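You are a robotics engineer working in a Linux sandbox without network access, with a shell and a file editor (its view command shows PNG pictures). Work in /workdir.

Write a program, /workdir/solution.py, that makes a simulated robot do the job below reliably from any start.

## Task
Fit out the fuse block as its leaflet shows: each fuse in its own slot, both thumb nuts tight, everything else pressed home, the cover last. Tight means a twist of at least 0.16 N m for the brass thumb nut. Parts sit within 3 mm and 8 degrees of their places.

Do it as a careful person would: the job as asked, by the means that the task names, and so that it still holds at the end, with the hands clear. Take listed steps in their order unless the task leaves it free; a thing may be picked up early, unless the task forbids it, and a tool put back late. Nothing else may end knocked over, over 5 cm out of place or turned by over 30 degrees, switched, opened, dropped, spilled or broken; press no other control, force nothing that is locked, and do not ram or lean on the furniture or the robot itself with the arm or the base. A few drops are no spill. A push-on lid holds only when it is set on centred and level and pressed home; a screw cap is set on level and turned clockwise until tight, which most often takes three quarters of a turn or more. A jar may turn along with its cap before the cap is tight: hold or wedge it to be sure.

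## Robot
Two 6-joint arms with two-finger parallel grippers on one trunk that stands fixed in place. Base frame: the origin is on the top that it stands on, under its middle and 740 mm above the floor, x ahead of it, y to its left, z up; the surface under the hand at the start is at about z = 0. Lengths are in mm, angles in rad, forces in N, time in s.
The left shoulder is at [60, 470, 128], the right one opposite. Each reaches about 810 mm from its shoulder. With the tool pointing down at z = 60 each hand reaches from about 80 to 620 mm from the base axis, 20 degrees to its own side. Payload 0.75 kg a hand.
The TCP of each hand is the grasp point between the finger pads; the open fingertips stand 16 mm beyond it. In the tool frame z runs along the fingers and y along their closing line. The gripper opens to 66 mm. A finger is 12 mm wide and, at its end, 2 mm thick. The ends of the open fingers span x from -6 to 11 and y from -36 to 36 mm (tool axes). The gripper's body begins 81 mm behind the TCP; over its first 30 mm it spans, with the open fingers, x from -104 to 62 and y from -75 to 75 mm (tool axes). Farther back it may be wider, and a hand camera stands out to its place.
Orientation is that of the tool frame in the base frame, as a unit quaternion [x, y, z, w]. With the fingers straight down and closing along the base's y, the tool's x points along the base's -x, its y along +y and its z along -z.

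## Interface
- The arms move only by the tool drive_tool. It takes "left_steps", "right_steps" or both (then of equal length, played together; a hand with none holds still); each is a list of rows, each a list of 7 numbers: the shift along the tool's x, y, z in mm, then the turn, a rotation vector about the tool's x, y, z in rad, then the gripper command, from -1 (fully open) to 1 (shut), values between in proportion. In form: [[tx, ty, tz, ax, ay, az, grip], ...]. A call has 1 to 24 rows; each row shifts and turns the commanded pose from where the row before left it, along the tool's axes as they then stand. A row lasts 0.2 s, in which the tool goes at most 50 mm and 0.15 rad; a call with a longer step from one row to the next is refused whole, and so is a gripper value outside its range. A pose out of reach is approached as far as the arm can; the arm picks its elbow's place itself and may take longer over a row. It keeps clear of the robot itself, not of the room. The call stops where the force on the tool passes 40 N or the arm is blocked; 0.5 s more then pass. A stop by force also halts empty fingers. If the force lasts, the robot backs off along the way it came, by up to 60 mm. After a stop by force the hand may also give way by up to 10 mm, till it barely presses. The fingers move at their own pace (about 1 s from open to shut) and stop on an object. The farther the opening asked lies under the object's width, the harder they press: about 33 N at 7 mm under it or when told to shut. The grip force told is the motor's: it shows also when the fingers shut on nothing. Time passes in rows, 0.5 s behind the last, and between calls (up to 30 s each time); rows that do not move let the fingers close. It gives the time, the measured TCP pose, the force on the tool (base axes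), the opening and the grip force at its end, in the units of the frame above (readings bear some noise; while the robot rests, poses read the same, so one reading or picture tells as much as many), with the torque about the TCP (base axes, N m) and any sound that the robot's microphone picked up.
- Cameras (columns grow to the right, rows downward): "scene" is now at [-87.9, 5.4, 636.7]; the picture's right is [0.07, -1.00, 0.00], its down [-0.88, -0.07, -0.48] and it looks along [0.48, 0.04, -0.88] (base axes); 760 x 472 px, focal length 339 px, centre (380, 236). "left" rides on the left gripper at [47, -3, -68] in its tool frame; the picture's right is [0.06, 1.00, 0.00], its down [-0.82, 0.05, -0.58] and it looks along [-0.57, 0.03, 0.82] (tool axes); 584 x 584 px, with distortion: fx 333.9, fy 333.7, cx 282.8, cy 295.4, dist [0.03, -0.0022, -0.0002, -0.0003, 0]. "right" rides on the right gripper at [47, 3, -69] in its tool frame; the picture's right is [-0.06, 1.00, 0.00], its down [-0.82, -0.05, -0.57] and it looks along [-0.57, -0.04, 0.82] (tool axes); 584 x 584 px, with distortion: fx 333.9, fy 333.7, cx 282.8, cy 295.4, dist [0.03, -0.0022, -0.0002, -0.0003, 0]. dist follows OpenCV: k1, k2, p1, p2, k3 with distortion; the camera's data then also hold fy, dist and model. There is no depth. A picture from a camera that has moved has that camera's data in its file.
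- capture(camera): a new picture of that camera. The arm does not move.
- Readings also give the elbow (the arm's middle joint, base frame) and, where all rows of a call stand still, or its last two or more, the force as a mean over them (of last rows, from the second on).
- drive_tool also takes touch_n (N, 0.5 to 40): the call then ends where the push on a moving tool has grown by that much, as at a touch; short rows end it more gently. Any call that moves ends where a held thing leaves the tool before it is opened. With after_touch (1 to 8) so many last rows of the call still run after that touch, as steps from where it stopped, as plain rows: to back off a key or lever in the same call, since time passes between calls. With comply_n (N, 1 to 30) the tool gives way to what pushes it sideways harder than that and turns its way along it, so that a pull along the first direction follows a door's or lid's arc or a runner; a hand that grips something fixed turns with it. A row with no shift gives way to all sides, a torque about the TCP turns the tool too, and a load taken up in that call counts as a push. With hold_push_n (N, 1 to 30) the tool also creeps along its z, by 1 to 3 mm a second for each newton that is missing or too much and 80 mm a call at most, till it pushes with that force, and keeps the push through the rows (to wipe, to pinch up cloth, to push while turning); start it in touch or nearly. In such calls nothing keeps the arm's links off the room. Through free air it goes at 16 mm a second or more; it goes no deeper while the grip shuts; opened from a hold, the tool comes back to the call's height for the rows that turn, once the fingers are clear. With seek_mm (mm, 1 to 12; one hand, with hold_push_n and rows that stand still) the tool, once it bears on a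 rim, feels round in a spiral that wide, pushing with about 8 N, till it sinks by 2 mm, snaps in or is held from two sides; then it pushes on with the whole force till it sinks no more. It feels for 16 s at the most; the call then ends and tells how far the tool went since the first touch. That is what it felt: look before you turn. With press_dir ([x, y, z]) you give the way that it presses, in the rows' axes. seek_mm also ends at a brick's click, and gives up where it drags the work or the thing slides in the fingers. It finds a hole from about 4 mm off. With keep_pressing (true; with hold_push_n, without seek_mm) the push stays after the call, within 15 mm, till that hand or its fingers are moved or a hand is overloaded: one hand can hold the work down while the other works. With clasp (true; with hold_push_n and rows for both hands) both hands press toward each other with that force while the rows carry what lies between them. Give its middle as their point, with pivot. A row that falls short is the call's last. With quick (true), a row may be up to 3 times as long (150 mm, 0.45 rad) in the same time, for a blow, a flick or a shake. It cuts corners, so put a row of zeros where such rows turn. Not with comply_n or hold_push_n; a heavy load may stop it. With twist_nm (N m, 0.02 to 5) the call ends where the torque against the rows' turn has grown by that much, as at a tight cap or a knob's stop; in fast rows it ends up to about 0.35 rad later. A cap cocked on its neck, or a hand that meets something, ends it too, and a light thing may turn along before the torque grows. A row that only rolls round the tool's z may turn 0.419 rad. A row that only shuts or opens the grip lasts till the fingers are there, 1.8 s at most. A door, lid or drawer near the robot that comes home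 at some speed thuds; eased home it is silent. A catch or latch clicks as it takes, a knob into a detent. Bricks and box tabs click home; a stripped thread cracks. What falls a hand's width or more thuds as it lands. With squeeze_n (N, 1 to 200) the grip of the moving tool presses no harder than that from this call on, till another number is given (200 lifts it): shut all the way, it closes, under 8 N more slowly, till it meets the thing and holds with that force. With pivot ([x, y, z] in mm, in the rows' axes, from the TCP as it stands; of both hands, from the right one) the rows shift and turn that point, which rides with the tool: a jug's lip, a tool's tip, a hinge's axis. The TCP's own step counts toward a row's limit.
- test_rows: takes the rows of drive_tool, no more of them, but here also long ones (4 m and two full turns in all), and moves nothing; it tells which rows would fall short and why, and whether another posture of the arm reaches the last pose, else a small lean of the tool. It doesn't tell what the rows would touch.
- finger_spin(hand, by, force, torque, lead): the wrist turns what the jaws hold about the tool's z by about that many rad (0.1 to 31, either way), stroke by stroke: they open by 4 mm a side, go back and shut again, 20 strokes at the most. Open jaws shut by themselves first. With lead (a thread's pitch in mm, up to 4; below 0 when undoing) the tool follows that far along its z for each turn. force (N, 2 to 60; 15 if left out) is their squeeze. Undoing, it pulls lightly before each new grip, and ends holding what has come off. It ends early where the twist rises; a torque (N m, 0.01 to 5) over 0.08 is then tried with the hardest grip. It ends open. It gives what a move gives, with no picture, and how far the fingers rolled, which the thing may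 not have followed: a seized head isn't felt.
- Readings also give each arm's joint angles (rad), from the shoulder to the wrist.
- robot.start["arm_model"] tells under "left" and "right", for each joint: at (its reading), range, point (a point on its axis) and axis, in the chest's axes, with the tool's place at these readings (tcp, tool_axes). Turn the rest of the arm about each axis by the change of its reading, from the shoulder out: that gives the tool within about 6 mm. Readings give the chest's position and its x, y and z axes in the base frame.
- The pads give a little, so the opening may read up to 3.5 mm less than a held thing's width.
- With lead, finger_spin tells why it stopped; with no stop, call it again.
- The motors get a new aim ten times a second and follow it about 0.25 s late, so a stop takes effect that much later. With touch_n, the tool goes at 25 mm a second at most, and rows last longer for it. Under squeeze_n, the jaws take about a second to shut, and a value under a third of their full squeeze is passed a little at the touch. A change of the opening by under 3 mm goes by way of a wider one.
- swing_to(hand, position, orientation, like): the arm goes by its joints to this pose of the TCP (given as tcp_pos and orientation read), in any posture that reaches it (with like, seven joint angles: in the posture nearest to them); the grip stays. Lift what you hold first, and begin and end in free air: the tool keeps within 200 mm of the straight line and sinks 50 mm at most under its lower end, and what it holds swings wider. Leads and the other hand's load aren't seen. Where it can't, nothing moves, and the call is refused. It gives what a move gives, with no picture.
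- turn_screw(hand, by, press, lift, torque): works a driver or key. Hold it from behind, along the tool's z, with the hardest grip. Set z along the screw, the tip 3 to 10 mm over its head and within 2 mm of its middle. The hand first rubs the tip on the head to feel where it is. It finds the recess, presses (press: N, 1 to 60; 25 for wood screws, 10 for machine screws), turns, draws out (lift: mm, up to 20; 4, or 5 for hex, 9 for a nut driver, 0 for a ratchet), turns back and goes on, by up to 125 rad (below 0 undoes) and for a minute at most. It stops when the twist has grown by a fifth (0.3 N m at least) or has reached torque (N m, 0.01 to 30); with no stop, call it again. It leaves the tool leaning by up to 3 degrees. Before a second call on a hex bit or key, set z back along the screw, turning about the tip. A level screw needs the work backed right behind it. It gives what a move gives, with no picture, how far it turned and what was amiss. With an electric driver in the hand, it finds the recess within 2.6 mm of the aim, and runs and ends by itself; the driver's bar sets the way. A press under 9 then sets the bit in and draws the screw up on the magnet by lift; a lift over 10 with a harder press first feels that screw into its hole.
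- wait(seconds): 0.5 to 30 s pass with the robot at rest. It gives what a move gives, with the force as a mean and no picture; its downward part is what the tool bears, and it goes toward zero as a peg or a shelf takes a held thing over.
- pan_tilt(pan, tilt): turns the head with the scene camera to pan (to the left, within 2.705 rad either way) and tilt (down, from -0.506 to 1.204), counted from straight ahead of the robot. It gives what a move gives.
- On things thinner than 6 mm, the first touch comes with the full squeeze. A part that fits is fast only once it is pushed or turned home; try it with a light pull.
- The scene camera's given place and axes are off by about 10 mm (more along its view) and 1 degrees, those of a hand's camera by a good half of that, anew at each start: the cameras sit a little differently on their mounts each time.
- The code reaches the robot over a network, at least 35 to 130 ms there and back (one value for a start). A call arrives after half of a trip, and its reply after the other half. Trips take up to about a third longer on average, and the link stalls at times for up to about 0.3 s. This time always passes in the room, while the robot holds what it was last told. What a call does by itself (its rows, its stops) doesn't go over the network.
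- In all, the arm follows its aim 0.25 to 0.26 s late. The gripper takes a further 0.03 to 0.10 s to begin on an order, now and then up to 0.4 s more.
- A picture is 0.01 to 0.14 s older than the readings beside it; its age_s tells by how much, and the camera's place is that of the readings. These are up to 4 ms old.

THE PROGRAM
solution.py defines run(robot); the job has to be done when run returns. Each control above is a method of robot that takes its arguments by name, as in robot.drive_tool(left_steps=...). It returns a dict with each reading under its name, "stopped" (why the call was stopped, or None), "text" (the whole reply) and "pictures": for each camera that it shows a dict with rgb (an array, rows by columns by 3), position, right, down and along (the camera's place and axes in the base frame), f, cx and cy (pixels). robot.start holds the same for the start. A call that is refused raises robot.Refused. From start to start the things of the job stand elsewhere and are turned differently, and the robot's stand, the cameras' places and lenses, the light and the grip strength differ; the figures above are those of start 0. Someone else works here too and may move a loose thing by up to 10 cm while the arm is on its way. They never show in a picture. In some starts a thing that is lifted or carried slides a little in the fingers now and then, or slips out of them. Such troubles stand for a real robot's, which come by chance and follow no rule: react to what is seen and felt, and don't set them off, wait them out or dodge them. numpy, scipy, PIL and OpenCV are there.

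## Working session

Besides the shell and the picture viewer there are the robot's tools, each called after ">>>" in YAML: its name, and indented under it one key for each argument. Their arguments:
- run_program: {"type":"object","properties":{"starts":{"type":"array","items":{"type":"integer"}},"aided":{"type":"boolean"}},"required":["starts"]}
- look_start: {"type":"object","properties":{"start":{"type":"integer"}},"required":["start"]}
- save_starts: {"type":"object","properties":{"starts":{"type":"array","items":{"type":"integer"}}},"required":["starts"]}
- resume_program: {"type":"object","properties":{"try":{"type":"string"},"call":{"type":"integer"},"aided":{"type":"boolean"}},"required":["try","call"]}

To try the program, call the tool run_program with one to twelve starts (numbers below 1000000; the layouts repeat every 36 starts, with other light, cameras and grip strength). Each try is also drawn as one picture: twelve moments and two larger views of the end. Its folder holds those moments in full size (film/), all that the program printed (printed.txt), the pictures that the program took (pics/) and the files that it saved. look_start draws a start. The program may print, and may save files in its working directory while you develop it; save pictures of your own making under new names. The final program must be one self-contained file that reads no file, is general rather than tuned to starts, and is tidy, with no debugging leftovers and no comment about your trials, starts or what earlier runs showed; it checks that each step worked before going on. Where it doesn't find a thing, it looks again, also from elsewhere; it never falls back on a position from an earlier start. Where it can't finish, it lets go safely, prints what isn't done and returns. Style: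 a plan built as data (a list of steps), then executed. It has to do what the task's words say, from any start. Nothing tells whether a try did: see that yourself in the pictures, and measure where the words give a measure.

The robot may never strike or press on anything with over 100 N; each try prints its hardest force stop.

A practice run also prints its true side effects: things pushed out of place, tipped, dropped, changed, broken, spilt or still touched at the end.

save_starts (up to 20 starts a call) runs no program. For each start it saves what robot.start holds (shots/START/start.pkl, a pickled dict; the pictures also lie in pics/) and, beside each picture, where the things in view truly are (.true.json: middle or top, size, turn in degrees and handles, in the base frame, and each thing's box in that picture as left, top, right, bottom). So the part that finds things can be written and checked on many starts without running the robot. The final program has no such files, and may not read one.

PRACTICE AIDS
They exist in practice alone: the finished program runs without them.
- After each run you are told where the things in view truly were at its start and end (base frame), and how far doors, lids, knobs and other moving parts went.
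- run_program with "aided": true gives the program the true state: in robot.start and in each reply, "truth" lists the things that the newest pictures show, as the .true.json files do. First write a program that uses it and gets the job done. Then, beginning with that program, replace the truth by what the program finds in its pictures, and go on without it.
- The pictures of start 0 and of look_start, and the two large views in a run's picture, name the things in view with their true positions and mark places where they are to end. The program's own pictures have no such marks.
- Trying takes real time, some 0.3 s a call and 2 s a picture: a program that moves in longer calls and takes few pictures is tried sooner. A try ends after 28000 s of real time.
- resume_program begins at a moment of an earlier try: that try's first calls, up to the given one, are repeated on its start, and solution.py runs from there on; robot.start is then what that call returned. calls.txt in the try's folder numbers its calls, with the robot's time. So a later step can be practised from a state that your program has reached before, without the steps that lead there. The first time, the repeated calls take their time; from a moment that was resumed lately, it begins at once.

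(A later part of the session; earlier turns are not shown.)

>>> run_program:
  starts: [85,99,102,41,43,44,51,52,98,72]
  aided: true

```text
start 85: the program ran to its end; ended at 1574 s after 810 calls; force stops 0; side effects: none; picture: runs/031_start85/film.png
truly, at the start (base frame, mm): main fuse strip middle [124.0, -345.0, 7.0], turned -55.0 degrees; orange fuse middle [101.0, 320.0, 3.0], turned -63.0 degrees; red fuse middle [362.0, 408.0, 3.0], turned -105.0 degrees; blue fuse middle [472.0, 156.0, 3.0], turned 151.0 degrees; white fuse middle [233.0, -73.0, 18.0], turned -168.0 degrees; green fuse middle [478.0, 324.0, 3.0], turned 89.0 degrees; black relay middle [53.0, 185.0, 18.0], turned 135.0 degrees; black relay middle [377.0, 44.0, 18.0], turned 45.0 degrees; silver flasher can middle [294.0, 96.0, 22.0], turned 59.0 degrees; brass thumb nut middle [471.0, -5.0, 7.0], turned 175.0 degrees; red stud boot middle [224.0, -244.0, 7.0], turned -146.0 degrees; brass thumb nut middle [101.0, -86.0, 7.0], turned 165.0 degrees; red stud boot middle [48.0, -235.0, 7.0], turned -137.0 degrees; clear cover middle [383.0, -357.0, 48.0], turned 140.0 degrees; fuse rest middle [320.0, 255.0, 7.0], turned -90.0 degrees; leaflet middle [622.0, 82.0, 133.0], turned -87.0 degrees
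truly, at the end (base frame, mm): main fuse strip middle [294.0, -118.0, 50.0], turned -91.0 degrees; orange fuse middle [271.0, -15.0, 44.0], turned -90.0 degrees; red fuse middle [271.0, 31.0, 45.0], turned -90.0 degrees; blue fuse middle [271.0, -61.0, 43.0], turned -90.0 degrees; yellow fuse middle [271.0, 8.0, 44.0], turned -90.0 degrees; white fuse middle [271.0, -84.0, 44.0], turned 90.0 degrees; green fuse middle [271.0, -38.0, 44.0], turned -90.0 degrees; black relay middle [317.0, 24.0, 48.0], turned 90.0 degrees; black relay middle [317.0, -20.0, 48.0], turned -89.0 degrees; silver flasher can middle [317.0, -66.0, 52.0], turned -90.0 degrees; brass thumb nut middle [323.0, -118.0, 51.0], turned 133.0 degrees; red stud boot middle [323.0, -118.0, 66.0], turned 89.0 degrees; brass thumb nut middle [267.0, -118.0, 51.0], turned 67.0 degrees; red stud boot middle [267.0, -118.0, 66.0], turned -155.0 degrees; clear cover middle [295.0, -45.0, 62.0], turned -90.0 degrees; fuse rest middle [320.0, 255.0, 7.0], turned -90.0 degrees
The block is fitted out.

start 99: the program ran to its end; ended at 1297 s after 650 calls; force stops 0; side effects: none; picture: runs/031_start99/film.png
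truly, at the start (base frame, mm): main fuse strip middle [172.0, 8.0, 7.0], turned -18.0 degrees; orange fuse middle [415.0, 141.0, 3.0], turned -25.0 degrees; red fuse middle [437.0, 394.0, 3.0], turned -161.0 degrees; blue fuse middle [437.0, 222.0, 3.0], turned -34.0 degrees; yellow fuse middle [343.0, 159.0, 3.0], turned 146.0 degrees; white fuse middle [429.0, 92.0, 3.0], turned -78.0 degrees; green fuse middle [361.0, 11.0, 18.0], turned 57.0 degrees; black relay middle [147.0, 205.0, 18.0], turned -88.0 degrees; black relay middle [222.0, 356.0, 18.0], turned 66.0 degrees; silver flasher can middle [484.0, 146.0, 22.0], turned 64.0 degrees; brass thumb nut middle [317.0, -244.0, 7.0], turned -59.0 degrees; red stud boot middle [377.0, -341.0, 7.0], turned -180.0 degrees; brass thumb nut middle [323.0, -294.0, 7.0], turned -9.0 degrees; red stud boot middle [444.0, -121.0, 7.0], turned 59.0 degrees; clear cover middle [505.0, -219.0, 48.0], turned -2.0 degrees; fuse rest middle [320.0, 305.0, 7.0], turned -90.0 degrees
truly, at the end (base frame, mm): main fuse strip middle [294.0, -68.0, 50.0], turned 88.0 degrees; orange fuse middle [415.0, 141.0, 3.0], turned -25.0 degrees; red fuse middle [437.0, 394.0, 3.0], turned -161.0 degrees; blue fuse middle [271.0, -11.0, 43.0], turned -90.0 degrees; yellow fuse middle [343.0, 159.0, 3.0], turned 146.0 degrees; white fuse middle [271.0, -34.0, 43.0], turned -90.0 degrees; green fuse middle [361.0, 11.0, 18.0], turned 57.0 degrees; black relay middle [147.0, 205.0, 18.0], turned -88.0 degrees; black relay middle [222.0, 356.0, 18.0], turned 66.0 degrees; silver flasher can middle [484.0, 146.0, 22.0], turned 64.0 degrees; brass thumb nut middle [267.0, -68.0, 51.0], turned 68.0 degrees; red stud boot middle [267.0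, -68.0, 66.0], turned 98.0 degrees; brass thumb nut middle [323.0, -68.0, 51.0], turned 57.0 degrees; red stud boot middle [323.0, -68.0, 66.0], turned -21.0 degrees; clear cover middle [505.0, -219.0, 48.0], turned -2.0 degrees; fuse rest middle [320.0, 305.0, 7.0], turned -90.0 degrees
Setback: the nut is not between the fingers.
Setback: no hand gets at the green fuse.
Setback: no hand gets at the green fuse.
Setback: no hand gets at the green fuse.
Setback: no hand gets at the green fuse.
Setback: no hand gets at the green fuse.
Setback: no hand gets at the green fuse.
Setback: no hand gets at the green fuse.
Stopped: the green fuse is not in after 7 attempts. Not fitted: green fuse at (-24, 7); orange fuse at (-24, 30); yellow fuse at (-24, 53); red fuse at (-24, 76); relay at (22, 69); relay at (22, 25); flasher at (22, -21); cover at (0, 0).

start 102: the program ran to its end; ended at 1964 s after 1034 calls; force stops 0; side effects: none; picture: runs/031_start102/film.png
truly, at the start (base frame, mm): orange fuse middle [501.0, 299.0, 3.0], turned -117.0 degrees; blue fuse middle [479.0, 72.0, 3.0], turned -74.0 degrees; yellow fuse middle [28.0, 205.0, 3.0], turned 127.0 degrees; white fuse middle [234.0, -23.0, 18.0], turned 178.0 degrees; green fuse middle [190.0, 1.0, 3.0], turned 50.0 degrees; black relay middle [86.0, 291.0, 18.0], turned 103.0 degrees; black relay middle [427.0, 20.0, 18.0], turned 17.0 degrees; silver flasher can middle [468.0, 170.0, 22.0], turned -117.0 degrees; brass thumb nut middle [228.0, -282.0, 7.0], turned 6.0 degrees; red stud boot middle [309.0, -439.0, 7.0], turned -45.0 degrees; brass thumb nut middle [234.0, -217.0, 7.0], turned 9.0 degrees; red stud boot middle [302.0, -190.0, 7.0], turned -151.0 degrees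; clear cover middle [456.0, -354.0, 48.0], turned 76.0 degrees; fuse rest middle [320.0, 255.0, 7.0], turned -90.0 degrees; leaflet middle [630.0, 35.0, 133.0], turned -89.0 degrees
truly, at the end (base frame, mm): main fuse strip middle [294.0, -118.0, 50.0], turned -92.0 degrees; orange fuse middle [271.0, -15.0, 44.0], turned -90.0 degrees; red fuse middle [123.0, 366.0, 3.0], turned 65.0 degrees; blue fuse middle [271.0, -61.0, 43.0], turned -90.0 degrees; yellow fuse middle [271.0, 8.0, 44.0], turned -90.0 degrees; white fuse middle [271.0, -84.0, 44.0], turned 90.0 degrees; green fuse middle [271.0, -38.0, 44.0], turned -90.0 degrees; black relay middle [86.0, 291.0, 18.0], turned 103.0 degrees; black relay middle [427.0, 20.0, 18.0], turned 17.0 degrees; brass thumb nut middle [323.0, -118.0, 51.0], turned -55.0 degrees; red stud boot middle [323.0, -118.0, 66.0], turned -119.0 degrees; brass thumb nut middle [267.0, -118.0, 51.0], turned -61.0 degrees; red stud boot middle [267.0, -118.0, 66.0], turned -49.0 degrees; clear cover middle [456.0, -354.0, 48.0], turned 76.0 degrees; fuse rest middle [320.0, 255.0, 7.0], turned -90.0 degrees
Setback: the right arm stopped in row 7 (right hand): the held thing left the tool.
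Setback: the fingers do not get down beside the white fuse.
Setback: the fingers do not get down beside the white fuse.
Setback: the blue fuse has given way in the fingers.
Setback: the green fuse has given way in the fingers.
Setback: the fingers do not get down beside the red fuse.
Setback: the fingers do not get down beside the red fuse.
Setback: the fingers stand 11.8 mm apart on the red fuse.
Setback: the fingers do not get down beside the red fuse.
Setback: the fingers do not get down beside the red fuse.
Setback: the fingers do not get down beside the red fuse.
Setback: the fingers do not get down beside the red fuse.
Stopped: the red fuse is not in after 7 attempts. Not fitted: red fuse at (-24, 76); relay at (22, 69); relay at (22, 25); flasher at (22, -21); cover at (0, 0).

start 41: the program ran to its end; ended at 1833 s after 984 calls; force stops 0; side effects: none; picture: runs/031_start41/film.png
truly, at the start (base frame, mm): main fuse strip middle [402.0, -240.0, 7.0], turned 162.0 degrees; orange fuse middle [120.0, 134.0, 3.0], turned -175.0 degrees; red fuse middle [177.0, 185.0, 3.0], turned 155.0 degrees; blue fuse middle [439.0, 294.0, 3.0], turned 13.0 degrees; green fuse middle [254.0, -162.0, 11.0], turned 78.0 degrees; black relay middle [437.0, 6.0, 18.0], turned 20.0 degrees; black relay middle [390.0, 104.0, 18.0], turned -134.0 degrees; brass thumb nut middle [427.0, -132.0, 7.0], turned -104.0 degrees; red stud boot middle [222.0, -268.0, 7.0], turned 87.0 degrees; brass thumb nut middle [69.0, -105.0, 7.0], turned -112.0 degrees; clear cover middle [570.0, -316.0, 48.0], turned 70.0 degrees; fuse rest middle [320.0, 255.0, 7.0], turned -90.0 degrees; leaflet middle [600.0, 53.0, 133.0], turned -86.0 degrees
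truly, at the end (base frame, mm): main fuse strip middle [294.0, -118.0, 50.0], turned -91.0 degrees; orange fuse middle [271.0, -15.0, 43.0], turned -90.0 degrees; green fuse middle [271.0, -38.0, 43.0], turned -90.0 degrees; black relay middle [317.0, 24.0, 48.0], turned 90.0 degrees; black relay middle [317.0, -20.0, 48.0], turned 90.0 degrees; silver flasher can middle [317.0, -66.0, 52.0], turned -91.0 degrees; brass thumb nut middle [267.0, -118.0, 51.0], turned 47.0 degrees; red stud boot middle [323.0, -118.0, 66.0], turned -148.0 degrees; brass thumb nut middle [323.0, -118.0, 51.0], turned -28.0 degrees; red stud boot middle [267.0, -118.0, 66.0], turned 134.0 degrees; clear cover middle [295.0, -45.0, 62.0], turned 90.0 degrees; fuse rest middle [320.0, 255.0, 7.0], turned -90.0 degrees
Setback: the thumb nut is not where it was seen.
The block is fitted out.

start 43: the program ran to its end; ended at 1928 s after 984 calls; force stops 0; side effects: none; picture: runs/031_start43/film.png
truly, at the start (base frame, mm): main fuse strip middle [431.0, -197.0, 7.0], turned -12.0 degrees; orange fuse middle [207.0, 21.0, 11.0], turned -92.0 degrees; red fuse middle [177.0, 427.0, 3.0], turned -119.0 degrees; blue fuse middle [233.0, 371.0, 3.0], turned 76.0 degrees; yellow fuse middle [339.0, 11.0, 10.0], turned -174.0 degrees; white fuse middle [456.0, 202.0, 3.0], turned 171.0 degrees; green fuse middle [126.0, 252.0, 3.0], turned 56.0 degrees; black relay middle [413.0, 261.0, 18.0], turned -23.0 degrees; black relay middle [253.0, 50.0, 18.0], turned -54.0 degrees; silver flasher can middle [122.0, -31.0, 22.0], turned 22.0 degrees; brass thumb nut middle [255.0, -318.0, 7.0], turned 137.0 degrees; red stud boot middle [145.0, -249.0, 7.0],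 turned -143.0 degrees; brass thumb nut middle [190.0, -296.0, 7.0], turned -133.0 degrees; red stud boot middle [113.0, -170.0, 7.0], turned -87.0 degrees; clear cover middle [414.0, -384.0, 48.0], turned 69.0 degrees; fuse rest middle [270.0, 205.0, 7.0], turned -90.0 degrees
truly, at the end (base frame, mm): main fuse strip middle [244.0, -169.0, 50.0], turned -90.0 degrees; orange fuse middle [221.0, -65.0, 43.0], turned -90.0 degrees; red fuse middle [221.0, -19.0, 43.0], turned 90.0 degrees; blue fuse middle [221.0, -111.0, 43.0], turned -90.0 degrees; yellow fuse middle [221.0, -42.0, 43.0], turned 90.0 degrees; white fuse middle [221.0, -134.0, 44.0], turned -90.0 degrees; green fuse middle [221.0, -88.0, 43.0], turned -90.0 degrees; black relay middle [267.0, -26.0, 48.0], turned 91.0 degrees; black relay middle [267.0, -70.0, 48.0], turned 180.0 degrees; silver flasher can middle [267.0, -116.0, 52.0], turned 90.0 degrees; brass thumb nut middle [217.0, -168.0, 51.0], turned 71.0 degrees; red stud boot middle [217.0, -168.0, 66.0], turned -163.0 degrees; brass thumb nut middle [273.0, -168.0, 51.0], turned -176.0 degrees; red stud boot middle [273.0, -168.0, 66.0], turned -96.0 degrees; clear cover middle [245.0, -95.0, 62.0], turned -90.0 degrees; fuse rest middle [270.0, 205.0, 7.0], turned -90.0 degrees
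The block is fitted out.

start 44: the program ran to its end; ended at 1979 s after 991 calls; force stops 0; side effects: none; picture: runs/031_start44/film.png
truly, at the start (base frame, mm): main fuse strip middle [49.0, -276.0, 7.0], turned 36.0 degrees; orange fuse middle [380.0, 313.0, 3.0], turned -87.0 degrees; red fuse middle [81.0, 338.0, 3.0], turned 55.0 degrees; blue fuse middle [317.0, -36.0, 3.0], turned -79.0 degrees; yellow fuse middle [63.0, -58.0, 3.0], turned -95.0 degrees; white fuse middle [101.0, 24.0, 3.0], turned -44.0 degrees; green fuse middle [375.0, 99.0, 3.0], turned 82.0 degrees; black relay middle [385.0, 182.0, 18.0], turned 86.0 degrees; black relay middle [308.0, 415.0, 18.0], turned -73.0 degrees; silver flasher can middle [3.0, 114.0, 22.0], turned 160.0 degrees; red stud boot middle [305.0, -134.0, 7.0], turned 140.0 degrees; red stud boot middle [136.0, -302.0, 7.0], turned -146.0 degrees; clear cover middle [327.0, -410.0, 48.0], turned -78.0 degrees; fuse rest middle [220.0, 205.0, 7.0], turned -90.0 degrees
truly, at the end (base frame, mm): main fuse strip middle [194.0, -169.0, 50.0], turned -90.0 degrees; orange fuse middle [171.0, -65.0, 43.0], turned 90.0 degrees; red fuse middle [171.0, -19.0, 43.0], turned -90.0 degrees; blue fuse middle [171.0, -111.0, 43.0], turned -90.0 degrees; yellow fuse middle [171.0, -42.0, 43.0], turned -90.0 degrees; white fuse middle [171.0, -134.0, 44.0], turned -90.0 degrees; green fuse middle [171.0, -88.0, 44.0], turned -90.0 degrees; black relay middle [217.0, -26.0, 48.0], turned -179.0 degrees; black relay middle [217.0, -70.0, 48.0], turned 180.0 degrees; silver flasher can middle [217.0, -116.0, 52.0], turned 92.0 degrees; brass thumb nut middle [223.0, -168.0, 51.0], turned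 33.0 degrees; red stud boot middle [167.0, -168.0, 66.0], turned -134.0 degrees; brass thumb nut middle [167.0, -168.0, 51.0], turned 46.0 degrees; red stud boot middle [223.0, -168.0, 66.0], turned 179.0 degrees; clear cover middle [195.0, -95.0, 62.0], turned -90.0 degrees; fuse rest middle [220.0, 205.0, 7.0], turned -90.0 degrees
Setback: the stud boot is not where it was seen.
Setback: the orange fuse has given way in the fingers.
The block is fitted out.

start 51: the program ran to its end; ended at 2996 s after 1807 calls; force stops 0; side effects: none; picture: runs/031_start51/film.png
truly, at the start (base frame, mm): main fuse strip middle [462.0, -107.0, 7.0], turned -4.0 degrees; orange fuse middle [423.0, -24.0, 3.0], turned -36.0 degrees; red fuse middle [176.0, 415.0, 3.0], turned 108.0 degrees; blue fuse middle [198.0, 36.0, 3.0], turned 10.0 degrees; yellow fuse middle [415.0, 457.0, 3.0], turned 109.0 degrees; white fuse middle [194.0, 270.0, 3.0], turned -49.0 degrees; green fuse middle [199.0, 326.0, 3.0], turned -21.0 degrees; black relay middle [444.0, 128.0, 18.0], turned -14.0 degrees; black relay middle [473.0, 352.0, 18.0], turned 170.0 degrees; silver flasher can middle [122.0, 66.0, 22.0], turned -164.0 degrees; red stud boot middle [283.0, -231.0, 7.0], turned 160.0 degrees; brass thumb nut middle [407.0, -126.0, 7.0], turned -119.0 degrees; red stud boot middle [237.0, -354.0, 7.0], turned 147.0 degrees; clear cover middle [402.0, -294.0, 48.0], turned 99.0 degrees; fuse rest middle [320.0, 255.0, 7.0], turned -90.0 degrees; leaflet middle [620.0, 83.0, 133.0], turned -92.0 degrees
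truly, at the end (base frame, mm): main fuse strip middle [294.0, -119.0, 50.0], turned -90.0 degrees; orange fuse middle [423.0, -24.0, 3.0], turned -36.0 degrees; red fuse middle [176.0, 415.0, 3.0], turned 108.0 degrees; blue fuse middle [198.0, 36.0, 3.0], turned 10.0 degrees; yellow fuse middle [415.0, 457.0, 3.0], turned 109.0 degrees; white fuse middle [194.0, 270.0, 3.0], turned -49.0 degrees; green fuse middle [199.0, 326.0, 3.0], turned -21.0 degrees; black relay middle [444.0, 128.0, 18.0], turned -14.0 degrees; black relay middle [473.0, 352.0, 18.0], turned 170.0 degrees; silver flasher can middle [122.0, 66.0, 22.0], turned -164.0 degrees; brass thumb nut middle [323.0, -118.0, 52.0], turned -82.0 degrees; red stud boot middle [283.0, -231.0, 7.0], turned 160.0 degrees; brass thumb nut middle [407.0, -126.0, 7.0], turned -119.0 degrees; red stud boot middle [237.0, -354.0, 7.0], turned 147.0 degrees; clear cover middle [402.0, -294.0, 48.0], turned 99.0 degrees; fuse rest middle [320.0, 255.0, 7.0], turned -90.0 degrees
Setback: the fingers stand 14.9 mm apart on the thumb nut.
Setback: the nut does not come tight.
Setback: the nut does not come tight.
Setback: the nut does not come tight.
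Setback: the nut does not come tight.
Setback: the nut does not come tight.
Setback: the nut does not come tight.
Stopped: the thumb nut is not in after 7 attempts. Not fitted: thumb nut at (28, -73); thumb nut at (-28, -73); stud boot at (28, -73); stud boot at (-28, -73); white fuse at (-24, -39); blue fuse at (-24, -16); green fuse at (-24, 7); orange fuse at (-24, 30); yellow fuse at (-24, 53); red fuse at (-24, 76); relay at (22, 69); relay at (22, 25); flasher at (22, -21); cover at (0, 0).

start 52: the program ran to its end; ended at 1599 s after 851 calls; force stops 0; side effects: none; picture: runs/031_start52/film.png
truly, at the start (base frame, mm): main fuse strip middle [210.0, -285.0, 7.0], turned 77.0 degrees; orange fuse middle [378.0, 183.0, 3.0], turned -78.0 degrees; red fuse middle [352.0, 56.0, 3.0], turned 87.0 degrees; blue fuse middle [416.0, 276.0, 3.0], turned -42.0 degrees; yellow fuse middle [377.0, -56.0, 3.0], turned 164.0 degrees; white fuse middle [164.0, -192.0, 7.0], turned -1.0 degrees; green fuse middle [386.0, 96.0, 3.0], turned -173.0 degrees; black relay middle [428.0, 183.0, 18.0], turned 85.0 degrees; black relay middle [146.0, 100.0, 18.0], turned 33.0 degrees; silver flasher can middle [398.0, 4.0, 22.0], turned 125.0 degrees; brass thumb nut middle [138.0, -287.0, 7.0], turned 28.0 degrees; red stud boot middle [154.0, -351.0, 7.0], turned 101.0 degrees; brass thumb nut middle [58.0, -333.0, 7.0], turned 27.0 degrees; red stud boot middle [113.0, -335.0, 7.0], turned -118.0 degrees; clear cover middle [394.0, -285.0, 48.0], turned -102.0 degrees; fuse rest middle [270.0, 205.0, 7.0], turned -90.0 degrees
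truly, at the end (base frame, mm): main fuse strip middle [244.0, -168.0, 50.0], turned 88.0 degrees; orange fuse middle [462.0, 355.0, 3.0], turned -89.0 degrees; red fuse middle [352.0, 56.0, 3.0], turned 87.0 degrees; blue fuse middle [221.0, -111.0, 43.0], turned -90.0 degrees; yellow fuse middle [377.0, -56.0, 3.0], turned 164.0 degrees; white fuse middle [221.0, -134.0, 43.0], turned -90.0 degrees; green fuse middle [221.0, -88.0, 43.0], turned -90.0 degrees; black relay middle [428.0, 183.0, 18.0], turned 86.0 degrees; black relay middle [146.0, 100.0, 18.0], turned 33.0 degrees; silver flasher can middle [398.0, 4.0, 22.0], turned 125.0 degrees; brass thumb nut middle [273.0, -168.0, 51.0], turned -63.0 degrees; red stud boot middle [217.0, -168.0, 66.0], turned 91.0 degrees; brass thumb nut middle [217.0, -168.0, 51.0], turned -122.0 degrees; red stud boot middle [273.0, -168.0, 66.0], turned 180.0 degrees; clear cover middle [394.0, -285.0, 48.0], turned -102.0 degrees; fuse rest middle [270.0, 205.0, 7.0], turned -90.0 degrees
Setback: the thumb nut does not go home.
Setback: the nut is not between the fingers.
Setback: there is no room to put the orange fuse down.
Setback: there is no room to put the orange fuse down.
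Setback: there is no room to put the orange fuse down.
Setback: there is no room to put the orange fuse down.
Setback: there is no room to put the orange fuse down.
Setback: there is no room to put the orange fuse down.
Setback: there is no room to put the orange fuse down.
Stopped: the orange fuse is not in after 7 attempts. Not fitted: orange fuse at (-24, 30); yellow fuse at (-24, 53); red fuse at (-24, 76); relay at (22, 69); relay at (22, 25); flasher at (22, -21); cover at (0, 0).

start 98: the program ran to its end; ended at 1830 s after 945 calls; force stops 0; side effects: none; picture: runs/031_start98/film.png
truly, at the start (base frame, mm): main fuse strip middle [466.0, -112.0, 7.0], turned -8.0 degrees; blue fuse middle [395.0, -46.0, 3.0], turned 74.0 degrees; yellow fuse middle [436.0, 22.0, 3.0], turned -51.0 degrees; white fuse middle [483.0, 34.0, 3.0], turned -158.0 degrees; green fuse middle [442.0, 114.0, 3.0], turned -112.0 degrees; black relay middle [88.0, -13.0, 18.0], turned -119.0 degrees; black relay middle [192.0, 337.0, 18.0], turned -90.0 degrees; silver flasher can middle [195.0, 419.0, 22.0], turned -60.0 degrees; brass thumb nut middle [312.0, -298.0, 7.0], turned -174.0 degrees; red stud boot middle [109.0, -348.0, 7.0], turned 128.0 degrees; brass thumb nut middle [457.0, -197.0, 7.0], turned -82.0 degrees; red stud boot middle [419.0, -156.0, 7.0], turned 139.0 degrees; clear cover middle [546.0, -344.0, 48.0], turned -143.0 degrees; fuse rest middle [320.0, 255.0, 7.0], turned -90.0 degrees; leaflet middle [620.0, 47.0, 133.0], turned -88.0 degrees
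truly, at the end (base frame, mm): main fuse strip middle [294.0, -118.0, 50.0], turned 89.0 degrees; orange fuse middle [271.0, -15.0, 45.0], turned -90.0 degrees; red fuse middle [271.0, 31.0, 43.0], turned -90.0 degrees; blue fuse middle [271.0, -61.0, 43.0], turned -90.0 degrees; yellow fuse middle [271.0, 8.0, 45.0], turned -90.0 degrees; white fuse middle [271.0, -84.0, 43.0], turned -90.0 degrees; green fuse middle [271.0, -38.0, 43.0], turned -90.0 degrees; black relay middle [317.0, -20.0, 48.0], turned 180.0 degrees; black relay middle [317.0, 24.0, 48.0], turned 90.0 degrees; silver flasher can middle [317.0, -66.0, 52.0], turned 89.0 degrees; brass thumb nut middle [267.0, -118.0, 51.0], turned 126.0 degrees; red stud boot middle [267.0, -118.0, 66.0], turned 27.0 degrees; brass thumb nut middle [323.0, -118.0, 51.0], turned 123.0 degrees; red stud boot middle [323.0, -118.0, 66.0], turned 81.0 degrees; clear cover middle [295.0, -45.0, 62.0], turned -90.0 degrees; fuse rest middle [320.0, 255.0, 7.0], turned -90.0 degrees
Setback: the orange fuse is not where it was seen.
The block is fitted out.

start 72: the program ran to its end; ended at 1891 s after 1005 calls; force stops 0; side effects: none; picture: runs/031_start72/film.png
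truly, at the start (base frame, mm): main fuse strip middle [224.0, -387.0, 7.0], turned 156.0 degrees; orange fuse middle [356.0, 230.0, 3.0], turned 151.0 degrees; blue fuse middle [213.0, 140.0, 8.0], turned -90.0 degrees; yellow fuse middle [333.0, 156.0, 3.0], turned 33.0 degrees; white fuse middle [105.0, -23.0, 3.0], turned -91.0 degrees; green fuse middle [273.0, 469.0, 3.0], turned 39.0 degrees; black relay middle [126.0, 151.0, 18.0], turned -24.0 degrees; silver flasher can middle [334.0, 73.0, 22.0], turned 156.0 degrees; brass thumb nut middle [63.0, -55.0, 7.0], turned 157.0 degrees; red stud boot middle [286.0, -296.0, 7.0], turned 138.0 degrees; brass thumb nut middle [201.0, -244.0, 7.0], turned -157.0 degrees; red stud boot middle [203.0, -182.0, 7.0], turned -49.0 degrees; clear cover middle [391.0, -120.0, 48.0], turned 78.0 degrees; fuse rest middle [270.0, 305.0, 7.0], turned -90.0 degrees; leaflet middle [584.0, 85.0, 133.0], turned -90.0 degrees
truly, at the end (base frame, mm): main fuse strip middle [244.0, -68.0, 50.0], turned -92.0 degrees; orange fuse middle [221.0, 35.0, 43.0], turned -90.0 degrees; red fuse middle [221.0, 81.0, 43.0], turned -90.0 degrees; blue fuse middle [221.0, -11.0, 43.0], turned -90.0 degrees; yellow fuse middle [221.0, 58.0, 43.0], turned -90.0 degrees; white fuse middle [221.0, -34.0, 43.0], turned -90.0 degrees; green fuse middle [221.0, 12.0, 43.0], turned -90.0 degrees; black relay middle [267.0, 74.0, 48.0], turned 1.0 degrees; black relay middle [267.0, 30.0, 49.0], turned -90.0 degrees; silver flasher can middle [267.0, -16.0, 52.0], turned 89.0 degrees; brass thumb nut middle [273.0, -68.0, 51.0], turned -21.0 degrees; red stud boot middle [273.0, -68.0, 66.0], turned 42.0 degrees; brass thumb nut middle [217.0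, -68.0, 51.0], turned 1.0 degrees; red stud boot middle [217.0, -68.0, 66.0], turned 57.0 degrees; clear cover middle [245.0, 5.0, 62.0], turned 90.0 degrees; fuse rest middle [270.0, 305.0, 7.0], turned -90.0 degrees
Setback: the right arm stopped in row 12 (right hand): the held thing left the tool.
Setback: the thumb nut does not go home.
Setback: the thumb nut does not go home.
The block is fitted out.
```

```bash
cd /workdir; grep -n "=====" runs/031_start85/out.txt | cut -c1-120; tail -1 runs/031_start*/out.txt | grep END; awk '/===== thumb/{c++} c==1' runs/031_start51/out.txt | head -90 | cut -c1-220
```

```text
7:  44   82.5 ===== main fuse strip at (0, -73) cpu 43 real 260 MB 287
26:  71  166.1 ===== thumb nut at (28, -73) cpu 49 real 327 MB 299
70: 233  426.5 ===== thumb nut at (-28, -73) cpu 53 real 582 MB 299
117: 429  740.6 ===== stud boot at (28, -73) cpu 58 real 891 MB 299
134: 452  780.8 ===== stud boot at (-28, -73) cpu 62 real 930 MB 299
151: 475  819.2 ===== white fuse at (-24, -39) cpu 65 real 972 MB 299
175: 519  919.9 ===== blue fuse at (-24, -16) cpu 83 real 1074 MB 299
197: 560 1014.6 ===== green fuse at (-24, 7) cpu 100 real 1169 MB 299
212: 585 1071.4 ===== orange fuse at (-24, 30) cpu 108 real 1219 MB 299
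227: 607 1123.2 ===== yellow fuse at (-24, 53) cpu 118 real 1279 MB 299
249: 648 1209.2 ===== red fuse at (-24, 76) cpu 134 real 1381 MB 299
271: 690 1306.6 ===== relay at (22, 69) cpu 148 real 1493 MB 299
289: 714 1367.7 ===== relay at (22, 25) cpu 156 real 1566 MB 311
307: 739 1437.2 ===== flasher at (22, -21) cpu 165 real 1638 MB 311
332: 783 1525.0 ===== cover at (0, 0) cpu 172 real 1721 MB 311
  71  165.0 ===== thumb nut at (28, -73) cpu 51 real 327 MB 287
  71  165.0 look at thumb nut [ 340. -500.    0.] 0.8284986
  76  176.4 level thumb nut [ 339.73 -500.95   -3.32] 0.626
  76  176.4 plan thumb nut 7 0.705
  76  176.4 pick right [ 342.93 -500.87   20.68] z [ 0.  0. -1.] x [-1.   -0.03 -0.  ] 37 0.289 [-0.12  0.02  2.3   0.05  0.8  -0.12]
  79  182.5 hover right [-1.4  -0.02  0.  ] 0.0 0.497
  82  187.3 down [ 0.57 -0.5   1.05]
  84  189.3 shut [0.36 0.15 0.34] 22.5 32.8
  85  191.0 SETBACK the fingers stand 14.9 mm apart on the thumb nut
  87  193.9 look at thumb nut [ 339.73 -500.95    0.  ] 1
  91  198.9 look at thumb nut [ 367.73 -540.      0.  ] 0.8185882
  95  207.0 level thumb nut [ 369.18 -540.79   -2.39] 0.531
  95  207.0 free [ 368.66 -541.2    10.72] [ 0.  0. -1.] 0.584
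  95  207.0 plan thumb nut 7 0.625
  95  207.0 pick right [ 372.06 -542.18   21.  ] z [ 0. -0. -1.] x [-0.9   0.43 -0.  ] 37 0.209 [-0.24  0.12  2.17  0.05  0.84  0.24]
  98  214.7 hover right [ 0.07 -0.18  0.  ] 0.0 0.426
 101  219.5 down [-1.07 -0.27  0.5 ]
 103  221.5 shut [-0.97  0.48  0.11] 22.1 32.9
 106  227.7 in hand 0.471 0.426
 106  227.7    truth brass thumb nut [-1.54  4.55 -2.31] 179 19.0
 106  227.7 block here [-0.17 -0.36 -0.19] [0.2  0.33 0.02]
 106  227.7 insert right [ 0. -0. -1.] 0.416 [0.91 0.3  1.54 0.05 1.26 0.94]
 107  229.7    over [ 0.35 -0.33 23.83] [0.22 0.18 0.12] [-0.2, -0.8, 0.3] 21.7 
 108  231.5    14 [ 0.22  0.08 13.65] [-0.1  -0.26  0.08] [-0.8, -0.1, 0.8] 21.7 
 109  232.9    9 [ 0.1   0.1  10.26] [ 0.09 -0.03  0.12] [1.2, 0.9, 2.3] 21.7 
 110  234.3    5 [-0.27  0.39  4.38] [-0.02 -0.16  0.14] [-0.6, 0.4, 0.7] 21.7 
 111  235.7    0 [ 0.11  0.31 -0.74] [ 0.   -0.12  0.16] [0.7, 1.5, 0.6] 21.7 
 118  248.8 block here [-0.31 -0.21 -0.41] [0.05 0.35 0.02]
 124  257.8 stroke 20 90.125 [-0.11 -1.29  1.23] 22.5 0.06 False 
 128  263.3 stroke 20 88.843 [-0.17 -1.24  2.02] 22.6 0.02 False 
 132  268.7 stroke 20 89.123 [ 0.01 -1.71  1.83] 22.5 0.02 False 
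 136  274.2 stroke 20 88.964 [ 0.03 -1.44  2.25] 22.1 0.07 False 
 140  280.4 stroke 20 88.74 [ 0.16 -1.56  1.93] 22.2 0.13 False 
 146  290.8 stroke 20 89.751 [-0.07 -0.41  0.09] 22.0 0.07 False 
 150  297.4 stroke 20 89.182 [ 0.11 -1.51  2.3 ] 22.1 0.02 False 
 154  303.1 stroke 20 88.821 [-0.12 -1.52  2.3 ] 22.1 0.08 False 
 158  309.0 stroke 20 88.735 [ 0.07 -1.59  2.5 ] 22.1 0.16 False 
 165  320.2 stroke 20 89.408 [-0.11 -1.58  1.27] 22.3 0.02 False 
 169  325.8 stroke 20 88.948 [-0.19 -0.97  3.23] 22.4 0.06 False 
 176  336.5 stroke 20 89.142 [ 0.03 -0.87  1.33] 22.3 0.04 False 
 180  343.0 stroke 20 89.096 [-0.23 -1.32  2.52] 22.3 0.06 False 
 186  353.0 stroke 20 89.261 [-0.19 -1.09  2.14] 22.3 0.08 False 
 192  363.0 stroke 20 89.734 [-0.16 -1.25  1.22] 22.4 0.03 False 
 198  372.6 stroke 20 89.282 [ 0.04 -1.81  1.8 ] 22.7 0.09 False 
 204  382.7 stroke 20 89.49 [-0.04 -1.11  1.83] 22.2 0.01 False 
 210  392.3 stroke 20 89.496 [ 0.26 -1.02  0.57] 22.6 0.1 False 
 214  398.8 stroke 20 89.336 [-0.23 -1.24  2.67] 22.6 0.04 False 
 222  412.6 stroke 20 89.621 [-0.19 -1.51  0.36] 22.6 0.06 False 
 226  418.6 stroke 20 88.83 [-0.18 -1.54  2.27] 22.0 0.02 False 
 230  425.3 stroke 20 89.396 [ 0.07 -1.13  2.86] 22.3 0.11 False 
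 234  431.9 stroke 20 87.523 [ 0.15 -1.33  2.56] 22.4 -0.03 True 
 242  450.0 stroke 200 34.185 [-0.45 -1.03 -0.14] 21.9 0.06 False 
 250  464.3 stroke 20 89.207 [ 0.09 -0.23  2.33] 22.0 0.02 False 
 258  476.2 stroke 20 88.93 [-0.12 -1.16  1.95] 22.0 0.05 False 
 262  481.6 stroke 20 89.614 [ 0.05 -0.95  3.07] 22.4 0.05 False 
 268  491.1 stroke 20 89.487 [-0.11 -1.17  2.05] 22.4 0.01 False 
 274  500.2 stroke 20 89.549 [-0.13 -0.29  1.64] 22.6 0.09 False 
 278  506.6 stroke 20 89.316 [-0.1  -1.42  2.5 ] 22.4 0.08 False 
 284  516.7 stroke 20 89.199 [-0.01 -0.85  1.78] 22.7 0.03 False 
 288  523.4 stroke 20 88.811 [ 0.04 -1.24  2.79] 22.3 0.06 False 
 294  533.1 stroke 20 89.044 [ 0.05 -0.74  2.71] 22.0 0.04 False 
 300  542.8 stroke 20 89.351 [-0.03 -0.65  1.02] 22.6 0.02 False 
 304  548.6 stroke 20 89.067 [ 0.09 -0.51  2.92] 22.6 0.02 False 
 310  558.8 stroke 20 89.788 [ 0.17 -1.02  2.3 ] 22.8 0.03 False 
 314  564.2 stroke 20 88.686 [-0.07 -1.32  3.  ] 22.6 0.1 False 
 320  574.3 stroke 20 89.121 [ 0.03 -2.    1.65] 22.5 0.04 False 
 324  579.8 stroke 20 88.96 [-0.22 -1.18  2.69] 22.8 0.09 False 
 328  586.4 stroke 20 88.792 [ 0.1  -0.8   2.81] 22.6 0.07 True 
 335  602.2 stroke 200 34.375 [ 0.1  -0.53  0.92] 22.6 0.04 False 
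 342  615.6 stroke 20 89.481 [ 0.13 -1.6   1.76] 22.3 0.03 False 
 346  621.9 stroke 20 89.107 [-0.06 -0.95  3.05] 22.1 0.02 False 
 352  631.9 stroke 20 89.326 [ 0.17 -0.59  2.03] 22.4 0.07 False 
 359  642.7 stroke 20 89.199 [ 0.02 -1.84  1.04] 22.2 0.02 False 
 363  648.7 stroke 20 89.134 [-0.06 -1.22  2.56] 22.2 0.01 False 
 367  654.7 stroke 20 89.305 [-0.06 -0.63  2.74] 22.5 0.02 False 
 373  664.9 stroke 20 89.539 [-0.05 -1.21  2.81] 22.5 0.0 False 
 377  670.4 stroke 20 88.972 [-0.19 -0.6   3.36] 22.3 0.04 False 
 383  680.0 stroke 20 89.266 [ 0.06 -1.94  1.66] 22.4 0.05 False 
 389  689.5 stroke 20 89.2 [ 0.   -1.07  2.58] 22.6 0.04 False 
 395  698.6 stroke 20 89.473 [ 0.14 -0.45  2.65] 22.7 0.04 False 
 397  701.1 SETBACK the nut does not come tight
 402  712.0 at seat [-0.45 -0.31 -8.72] 0.669
 406  724.8 block here [-0.41  0.03 -0.17] [0.23 0.36 0.05]
 410  732.4 stroke 20 89.444 [ 0.29 -0.21  0.13] 22.9 0.05 False 
 414  737.7 stroke 20 88.854 [-0.1  -0.94  2.13] 22.6 0.05 False 
 418  743.1 stroke 20 89.754 [-0.26 -0.95  2.54] 22.6 0.09 False 
 424  753.2 stroke 20 89.743 [0.59 0.62 1.61] 22.1 0.06 False 
 428  759.6 stroke 20 89.181 [0.06 0.06 2.56] 22.0 0.04 False 
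 434  769.7 stroke 20 89.362 [0.12 0.71 0.91] 22.3 0.04 False 
 438  775.5 stroke 20 89.256 [ 0.04 -0.58  2.83] 22.1 0.03 False tail: option used in invalid context -- 1
```

```bash
cd /workdir; awk '/===== green/{c++} c==1' runs/031_start99/out.txt | head -24 | cut -c1-220; echo ------; awk '/===== red fuse/{c++} c==1' runs/031_start102/out.txt | head -50 | cut -c1-220; echo -----; awk '/===== orange fuse/{c++} c==1' runs/031_start52/out.txt | head -30 | cut -c1-220
```

```text
 612 1102.1 ===== green fuse at (-24, 7) cpu 111 real 1262 MB 285
 612 1102.1 look at green fuse [368.   6.   8.] 0.60647154
 618 1113.7 level green fuse [373.85   9.84  13.62] 0.312
 618 1113.7 free [368.55   1.07  31.52] [-0.36  0.03 -0.93] 0.55
 618 1113.7 plan green fuse 2 inf
 618 1113.7 plan green fuse 2 inf
 618 1113.7 SETBACK no hand gets at the green fuse
 619 1132.3 look at green fuse [364.6    4.04   0.  ] 1
 623 1140.3 level green fuse [357.02  -1.29  13.12] 0.289
 623 1140.3 free [367.84   1.51  30.82] [ 0.3  -0.02 -0.95] 0.531
 623 1140.3 plan green fuse 4 inf
 623 1140.3 plan green fuse 4 inf
 623 1140.3 SETBACK no hand gets at the green fuse
 624 1160.1 look at green fuse [364.53   4.03   0.  ] 1
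 628 1168.1 level green fuse [357.04  -1.14  13.11] 0.298
 628 1168.1 free [365.87   3.13  30.83] [ 0.06 -0.02 -1.  ] 0.525
 628 1168.1 plan green fuse 4 inf
 628 1168.1 plan green fuse 4 inf
 628 1168.1 SETBACK no hand gets at the green fuse
 629 1187.0 look at green fuse [365.05   3.45   0.  ] 1
 633 1195.0 level green fuse [357.43   2.14  11.97] 0.279
 633 1195.0 free [367.92   1.59  31.07] [ 0.3  -0.02 -0.95] 0.532
 633 1195.0 plan green fuse 4 inf
 633 1195.0 plan green fuse 4 inf
------
 932 1734.7 ===== red fuse at (-24, 76) cpu 203 real 1943 MB 284
 932 1734.7 look at red fuse [132. 376.   0.] 0.7602474
 937 1744.4 level red fuse [123.64 363.44   2.12] 0.666
 937 1744.4 plan red fuse 4 34.871
 937 1744.4 pick left [137.91 367.42  16.22] z [-0.45  0.22 -0.87] x [-0.78  0.38  0.5 ] 27 9.982 [ 0.69 -0.05  2.55  0.21  1.17  0.18]
 940 1759.0 hover left [ 0.22 -0.32  0.  ] 1.903 0.759
 943 1763.4 down [ 5.52 -2.63  5.98]
 944 1764.7 SETBACK the fingers do not get down beside the red fuse
 945 1766.3 look at red fuse [129.79 375.85   0.  ] 1
 949 1773.6 level red fuse [124.09 363.17   3.38] 0.686
 949 1773.6 plan red fuse 4 39.866
 949 1773.6 pick left [138.32 367.28  16.22] z [-0.45  0.22 -0.87] x [-0.78  0.38  0.5 ] 27 14.976 [ 0.69 -0.05  2.55  0.21  1.17  0.18]
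 952 1788.4 hover left [-0.72  0.24  0.  ] -0.192 0.756
 957 1795.3 down [ 5.4  -2.4   6.35]
 958 1796.7 SETBACK the fingers do not get down beside the red fuse
 959 1798.2 look at red fuse [130.12 375.63   0.  ] 1
 963 1805.5 level red fuse [123.94 363.32   2.96] 0.69
 963 1805.5 plan red fuse 4 44.101
 963 1805.5 pick left [138.89 367.06  13.94] z [-0.64  0.31 -0.71] x [-0.64  0.31  0.71] 27 19.016 [0.65 0.17 2.43 0.23 1.33 0.12]
 966 1820.3 hover left [-0.27 -0.21  0.  ] -0.182 0.682
 971 1827.3 down [ 2.58 -1.63  3.49]
 974 1830.5 shut [-1.95  0.81  6.7 ] 11.8 23.0
 974 1830.5 SETBACK the fingers stand 11.8 mm apart on the red fuse
 976 1833.0 look at red fuse [130.   375.78   0.  ] 1
 980 1840.9 level red fuse [121.3  359.08   2.55] 0.634
 980 1840.9 plan red fuse 4 44.857
 980 1840.9 pick left [135.5  363.33  16.22] z [-0.45  0.21 -0.87] x [-0.78  0.37  0.5 ] 27 19.968 [ 0.7  -0.05  2.55  0.23  1.17  0.2 ]
 983 1854.8 hover left [-0.33  0.01  0.  ] 0.822 0.793
 987 1860.1 down [ 4.35 -3.22  6.32]
 988 1861.5 SETBACK the fingers do not get down beside the red fuse
 989 1863.0 look at red fuse [127.22 371.6    0.  ] 1
 994 1871.1 level red fuse [121.61 359.14   2.93] 0.709
 994 1871.1 plan red fuse 4 49.104
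 994 1871.1 pick left [136.45 363.3   13.94] z [-0.64  0.29 -0.71] x [-0.64  0.29  0.71] 27 24.02 [0.65 0.17 2.43 0.25 1.33 0.14]
 997 1886.1 hover left [-0.18 -0.03  0.  ] 0.526 0.642
1002 1893.1 down [ 4.5  -2.6   2.08]
1003 1894.4 SETBACK the fingers do not get down beside the red fuse
1004 1896.0 look at red fuse [127.31 371.77   0.  ] 1
1009 1904.8 level red fuse [121.3  359.11   1.94] 0.706
1009 1904.8 plan red fuse 4 49.878
1009 1904.8 pick left [135.43 363.55  16.22] z [-0.46  0.21 -0.87] x [-0.79  0.36  0.5 ] 27 24.989 [ 0.7  -0.05  2.55  0.23  1.17  0.2 ]
1012 1919.5 hover left [-0.34  0.11  0.  ] -0.238 0.771
1016 1924.7 down [ 4.9  -2.01  8.47]
1017 1926.1 SETBACK the fingers do not get down beside the red fuse
1018 1927.6 look at red fuse [127.04 371.72   0.  ] 1
1023 1935.7 level red fuse [121.74 358.83   3.42] 0.676
1023 1935.7 plan red fuse 4 53.101
1023 1935.7 pick left [136.59 362.94  13.94] z [-0.64  0.29 -0.71] x [-0.64  0.29  0.71] 34 28.017 [0.65 0.17 2.43 0.25 1.33 0.14]
1026 1951.1 hover left [-0.24  0.21  0.  ] 0.566 0.604
1031 1958.4 down [ 2.55 -2.51  3.3 ]
-----
 694 1257.9 ===== orange fuse at (-24, 30) cpu 117 real 1416 MB 287
 694 1257.9 look at orange fuse [378. 180.   0.] 0.8517565
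 700 1269.0 level orange fuse [374.13 191.17   2.22] 0.691
 700 1269.0 plan orange fuse 30 inf
 700 1269.0 plan orange fuse 36 14.833
 700 1269.0 pick left [376.43 179.08  17.5 ] z [-0.  0. -1.] x [ 0.19 -0.98 -0.  ] 33 0.471 [0.73 0.42 1.7  0.03 1.03 2.47]
 704 1292.2 hover left [-0.16 -0.43  0.  ] 0.987 0.562
 708 1297.6 down [-2.07  0.73 -2.15]
 710 1299.4 shut [ 1.05  1.36 -1.11] 18.0 32.8
 711 1301.0 SETBACK there is no room to put the orange fuse down
 711 1301.0 put left [465.   343.85   2.9 ] 1.189
 718 1311.9 look at orange fuse [465. 330.   0.] 1
 722 1319.6 level orange fuse [465.39 343.17   2.69] 0.691
 722 1319.6 plan orange fuse 41 inf
 722 1319.6 plan orange fuse 41 14.486
 722 1319.6 pick left [465.6  330.87  17.5 ] z [-0.  0. -1.] x [ 0.02 -1.   -0.  ] 33 0.125 [0.31 0.42 1.71 0.03 1.02 1.89]
 726 1340.5 hover left [-0.16 -1.    0.  ] 0.82 0.647
 730 1345.9 down [-0.24 -0.73 -1.66]
 732 1348.1 shut [-0.24 -0.28 -1.33] 18.0 32.6
 733 1349.7 SETBACK there is no room to put the orange fuse down
 733 1349.7 put left [465.   353.85   2.9 ] 1.516
 740 1359.2 look at orange fuse [465. 340.   0.] 1
 744 1366.7 level orange fuse [464.74 354.37   1.82] 0.714
 744 1366.7 plan orange fuse 41 inf
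 744 1366.7 plan orange fuse 41 14.485
 744 1366.7 pick left [465.58 342.1   17.5 ] z [-0.  0. -1.] x [ 0.07 -1.   -0.  ] 33 0.123 [0.29 0.41 1.73 0.03 1.02 1.91]
 748 1388.0 hover left [-0.16 -0.51  0.  ] 0.505 0.637
 752 1393.6 down [-0.18 -0.82 -1.06]
 754 1395.6 shut [-0.59 -0.84 -1.43] 17.9 32.5
 755 1397.2 SETBACK there is no room to put the orange fuse down
```

```bash
cd /workdir; cat dev/rep.py; cat dev/d1.py | head -60
```

```text
"""offline access to a run: states, arms, views"""
import sys, glob, importlib, pickle, lib, fb
from fb import *
from off import crop, show, tile, plane
class R_: pass
class Run:
    def __init__(s,name):
        s.d=name if name.startswith('/') else sorted(glob.glob(f'/workdir/runs/*{name}'))[-1]
        s.log={n:(nm,kw,r) for n,nm,kw,r in lib.read_log(s.d)}; s.states=fb._read(s.d+'/states.pkl')
        r=R_(); r.start=s.log[min(s.log)][2]; r.Refused=Exception
        s.bench=Bench(r,[]); s.at(0)
    def at(s,n):
        st=[x for x in s.states if x['n']<=n] or s.states[:1]
        fb.restore(s.bench,st[-1])
        k=max([m for m in s.log if m<=n and 'left_tcp_pos' in s.log[m][2]],default=min(s.log))
        for a in s.bench.arms: a.read(s.log[k][2])
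        return s.bench
    def view(s,n):
        b=s.at(n); (c,p),=s.log[n][2]['pictures'].items(); p=dict(p); p['rgb']=cv2.imread(f'{s.d}/raw/{n:04d}_{c}.png')[...,::-1].copy()
        a=b.arms[c=='right']; return View(p,a,a.q)
    def pics(s,a=1,b=10**9): return [n for n in s.log if s.log[n][0]=='capture' and a<=n<=b]
    def truth(s,n,name=''): return [t for t in s.log[n][2].get('truth',[]) if name in t['name']]
def full(v,z=1,gam=.7): return cv2.resize(np.uint8((v.rgb[::-1,::-1]/255.)**gam*255),None,fx=z,fy=z,interpolation=cv2.INTER_AREA)
from off import *
import time, sys
KIND={'clear cover':COVER,'main fuse strip':STRIP,'brass thumb nut':NUT,'red stud boot':BOOT,'black relay':RELAY,'silver flasher can':FLASHER,**{k.name:k for k in FUSES}}
if __name__=='__main__':
 for s,V,B,arms,idx,T in dataset():
    t0=time.time()
    vs=[V[c] for c,k,t in idx if k=='survey']
    tr={}
    for t in T: tr.setdefault(t['name'],[]).append(np.array(t['centre']))
    def rep(name,c,n=1):
        o=name.split()[0 if name.endswith('fuse') else -1][:6]+':'
        ts=tr.get(name,[]); k=0
        for sc,p in c:
            d=min([norm(p[:2,3]-t[:2]) for t in ts],default=999)
            o+=f' {sc:.2f}'+('*' if d<16 else '')
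            k+=d<16
            if k>=len(ts) and d>=16: break
        return o+(' MISS' if k<len(ts) else '')
    B=shift(z=-2)@B
    th=robot_things()+block_things(B)
    ch=Chart(vs,Relief(th),(-60,-640),(700,640)); X=ch.points
    lf=ch.peaks('paper',(12,LEAFLET_WIDTH,6),(X[...,0]>B[0,3]+90)&(X[...,0]<600),np.arange(-6,7,1.5)*DEG,2)
    rs=ch.peaks('wood',REST_SIZE,1,count=1)[0]
    print(s,'leaflet',np.round([l[0] for l in lf],2),lf[0][1][:2,3]-tr['leaflet'][0][:2],round(heading(lf[0][1])/DEG),'rest',round(rs[0],2),rs[1][:2,3]-tr['fuse rest'][0][:2])
    th+=leaflet_things(lf[0][1]@shift(-10))+[cuboid(*REST_SIZE,rs[1])]
    ch=Chart(vs,Relief(th),(-60,-640),(700,640))
    ok=(ch.points[...,2]<15)&(np.minimum(*[norm(ch.points[...,:2]-[60,y]) for y in (-470,470)])<700)
    print('  ',' | '.join(rep(n,ch.peaks(k.paint,k.patch,ok,np.arange(12)*PI/12 if k is COVER else (0,))) for n,k in KIND.items()),round(time.time()-t0))
```

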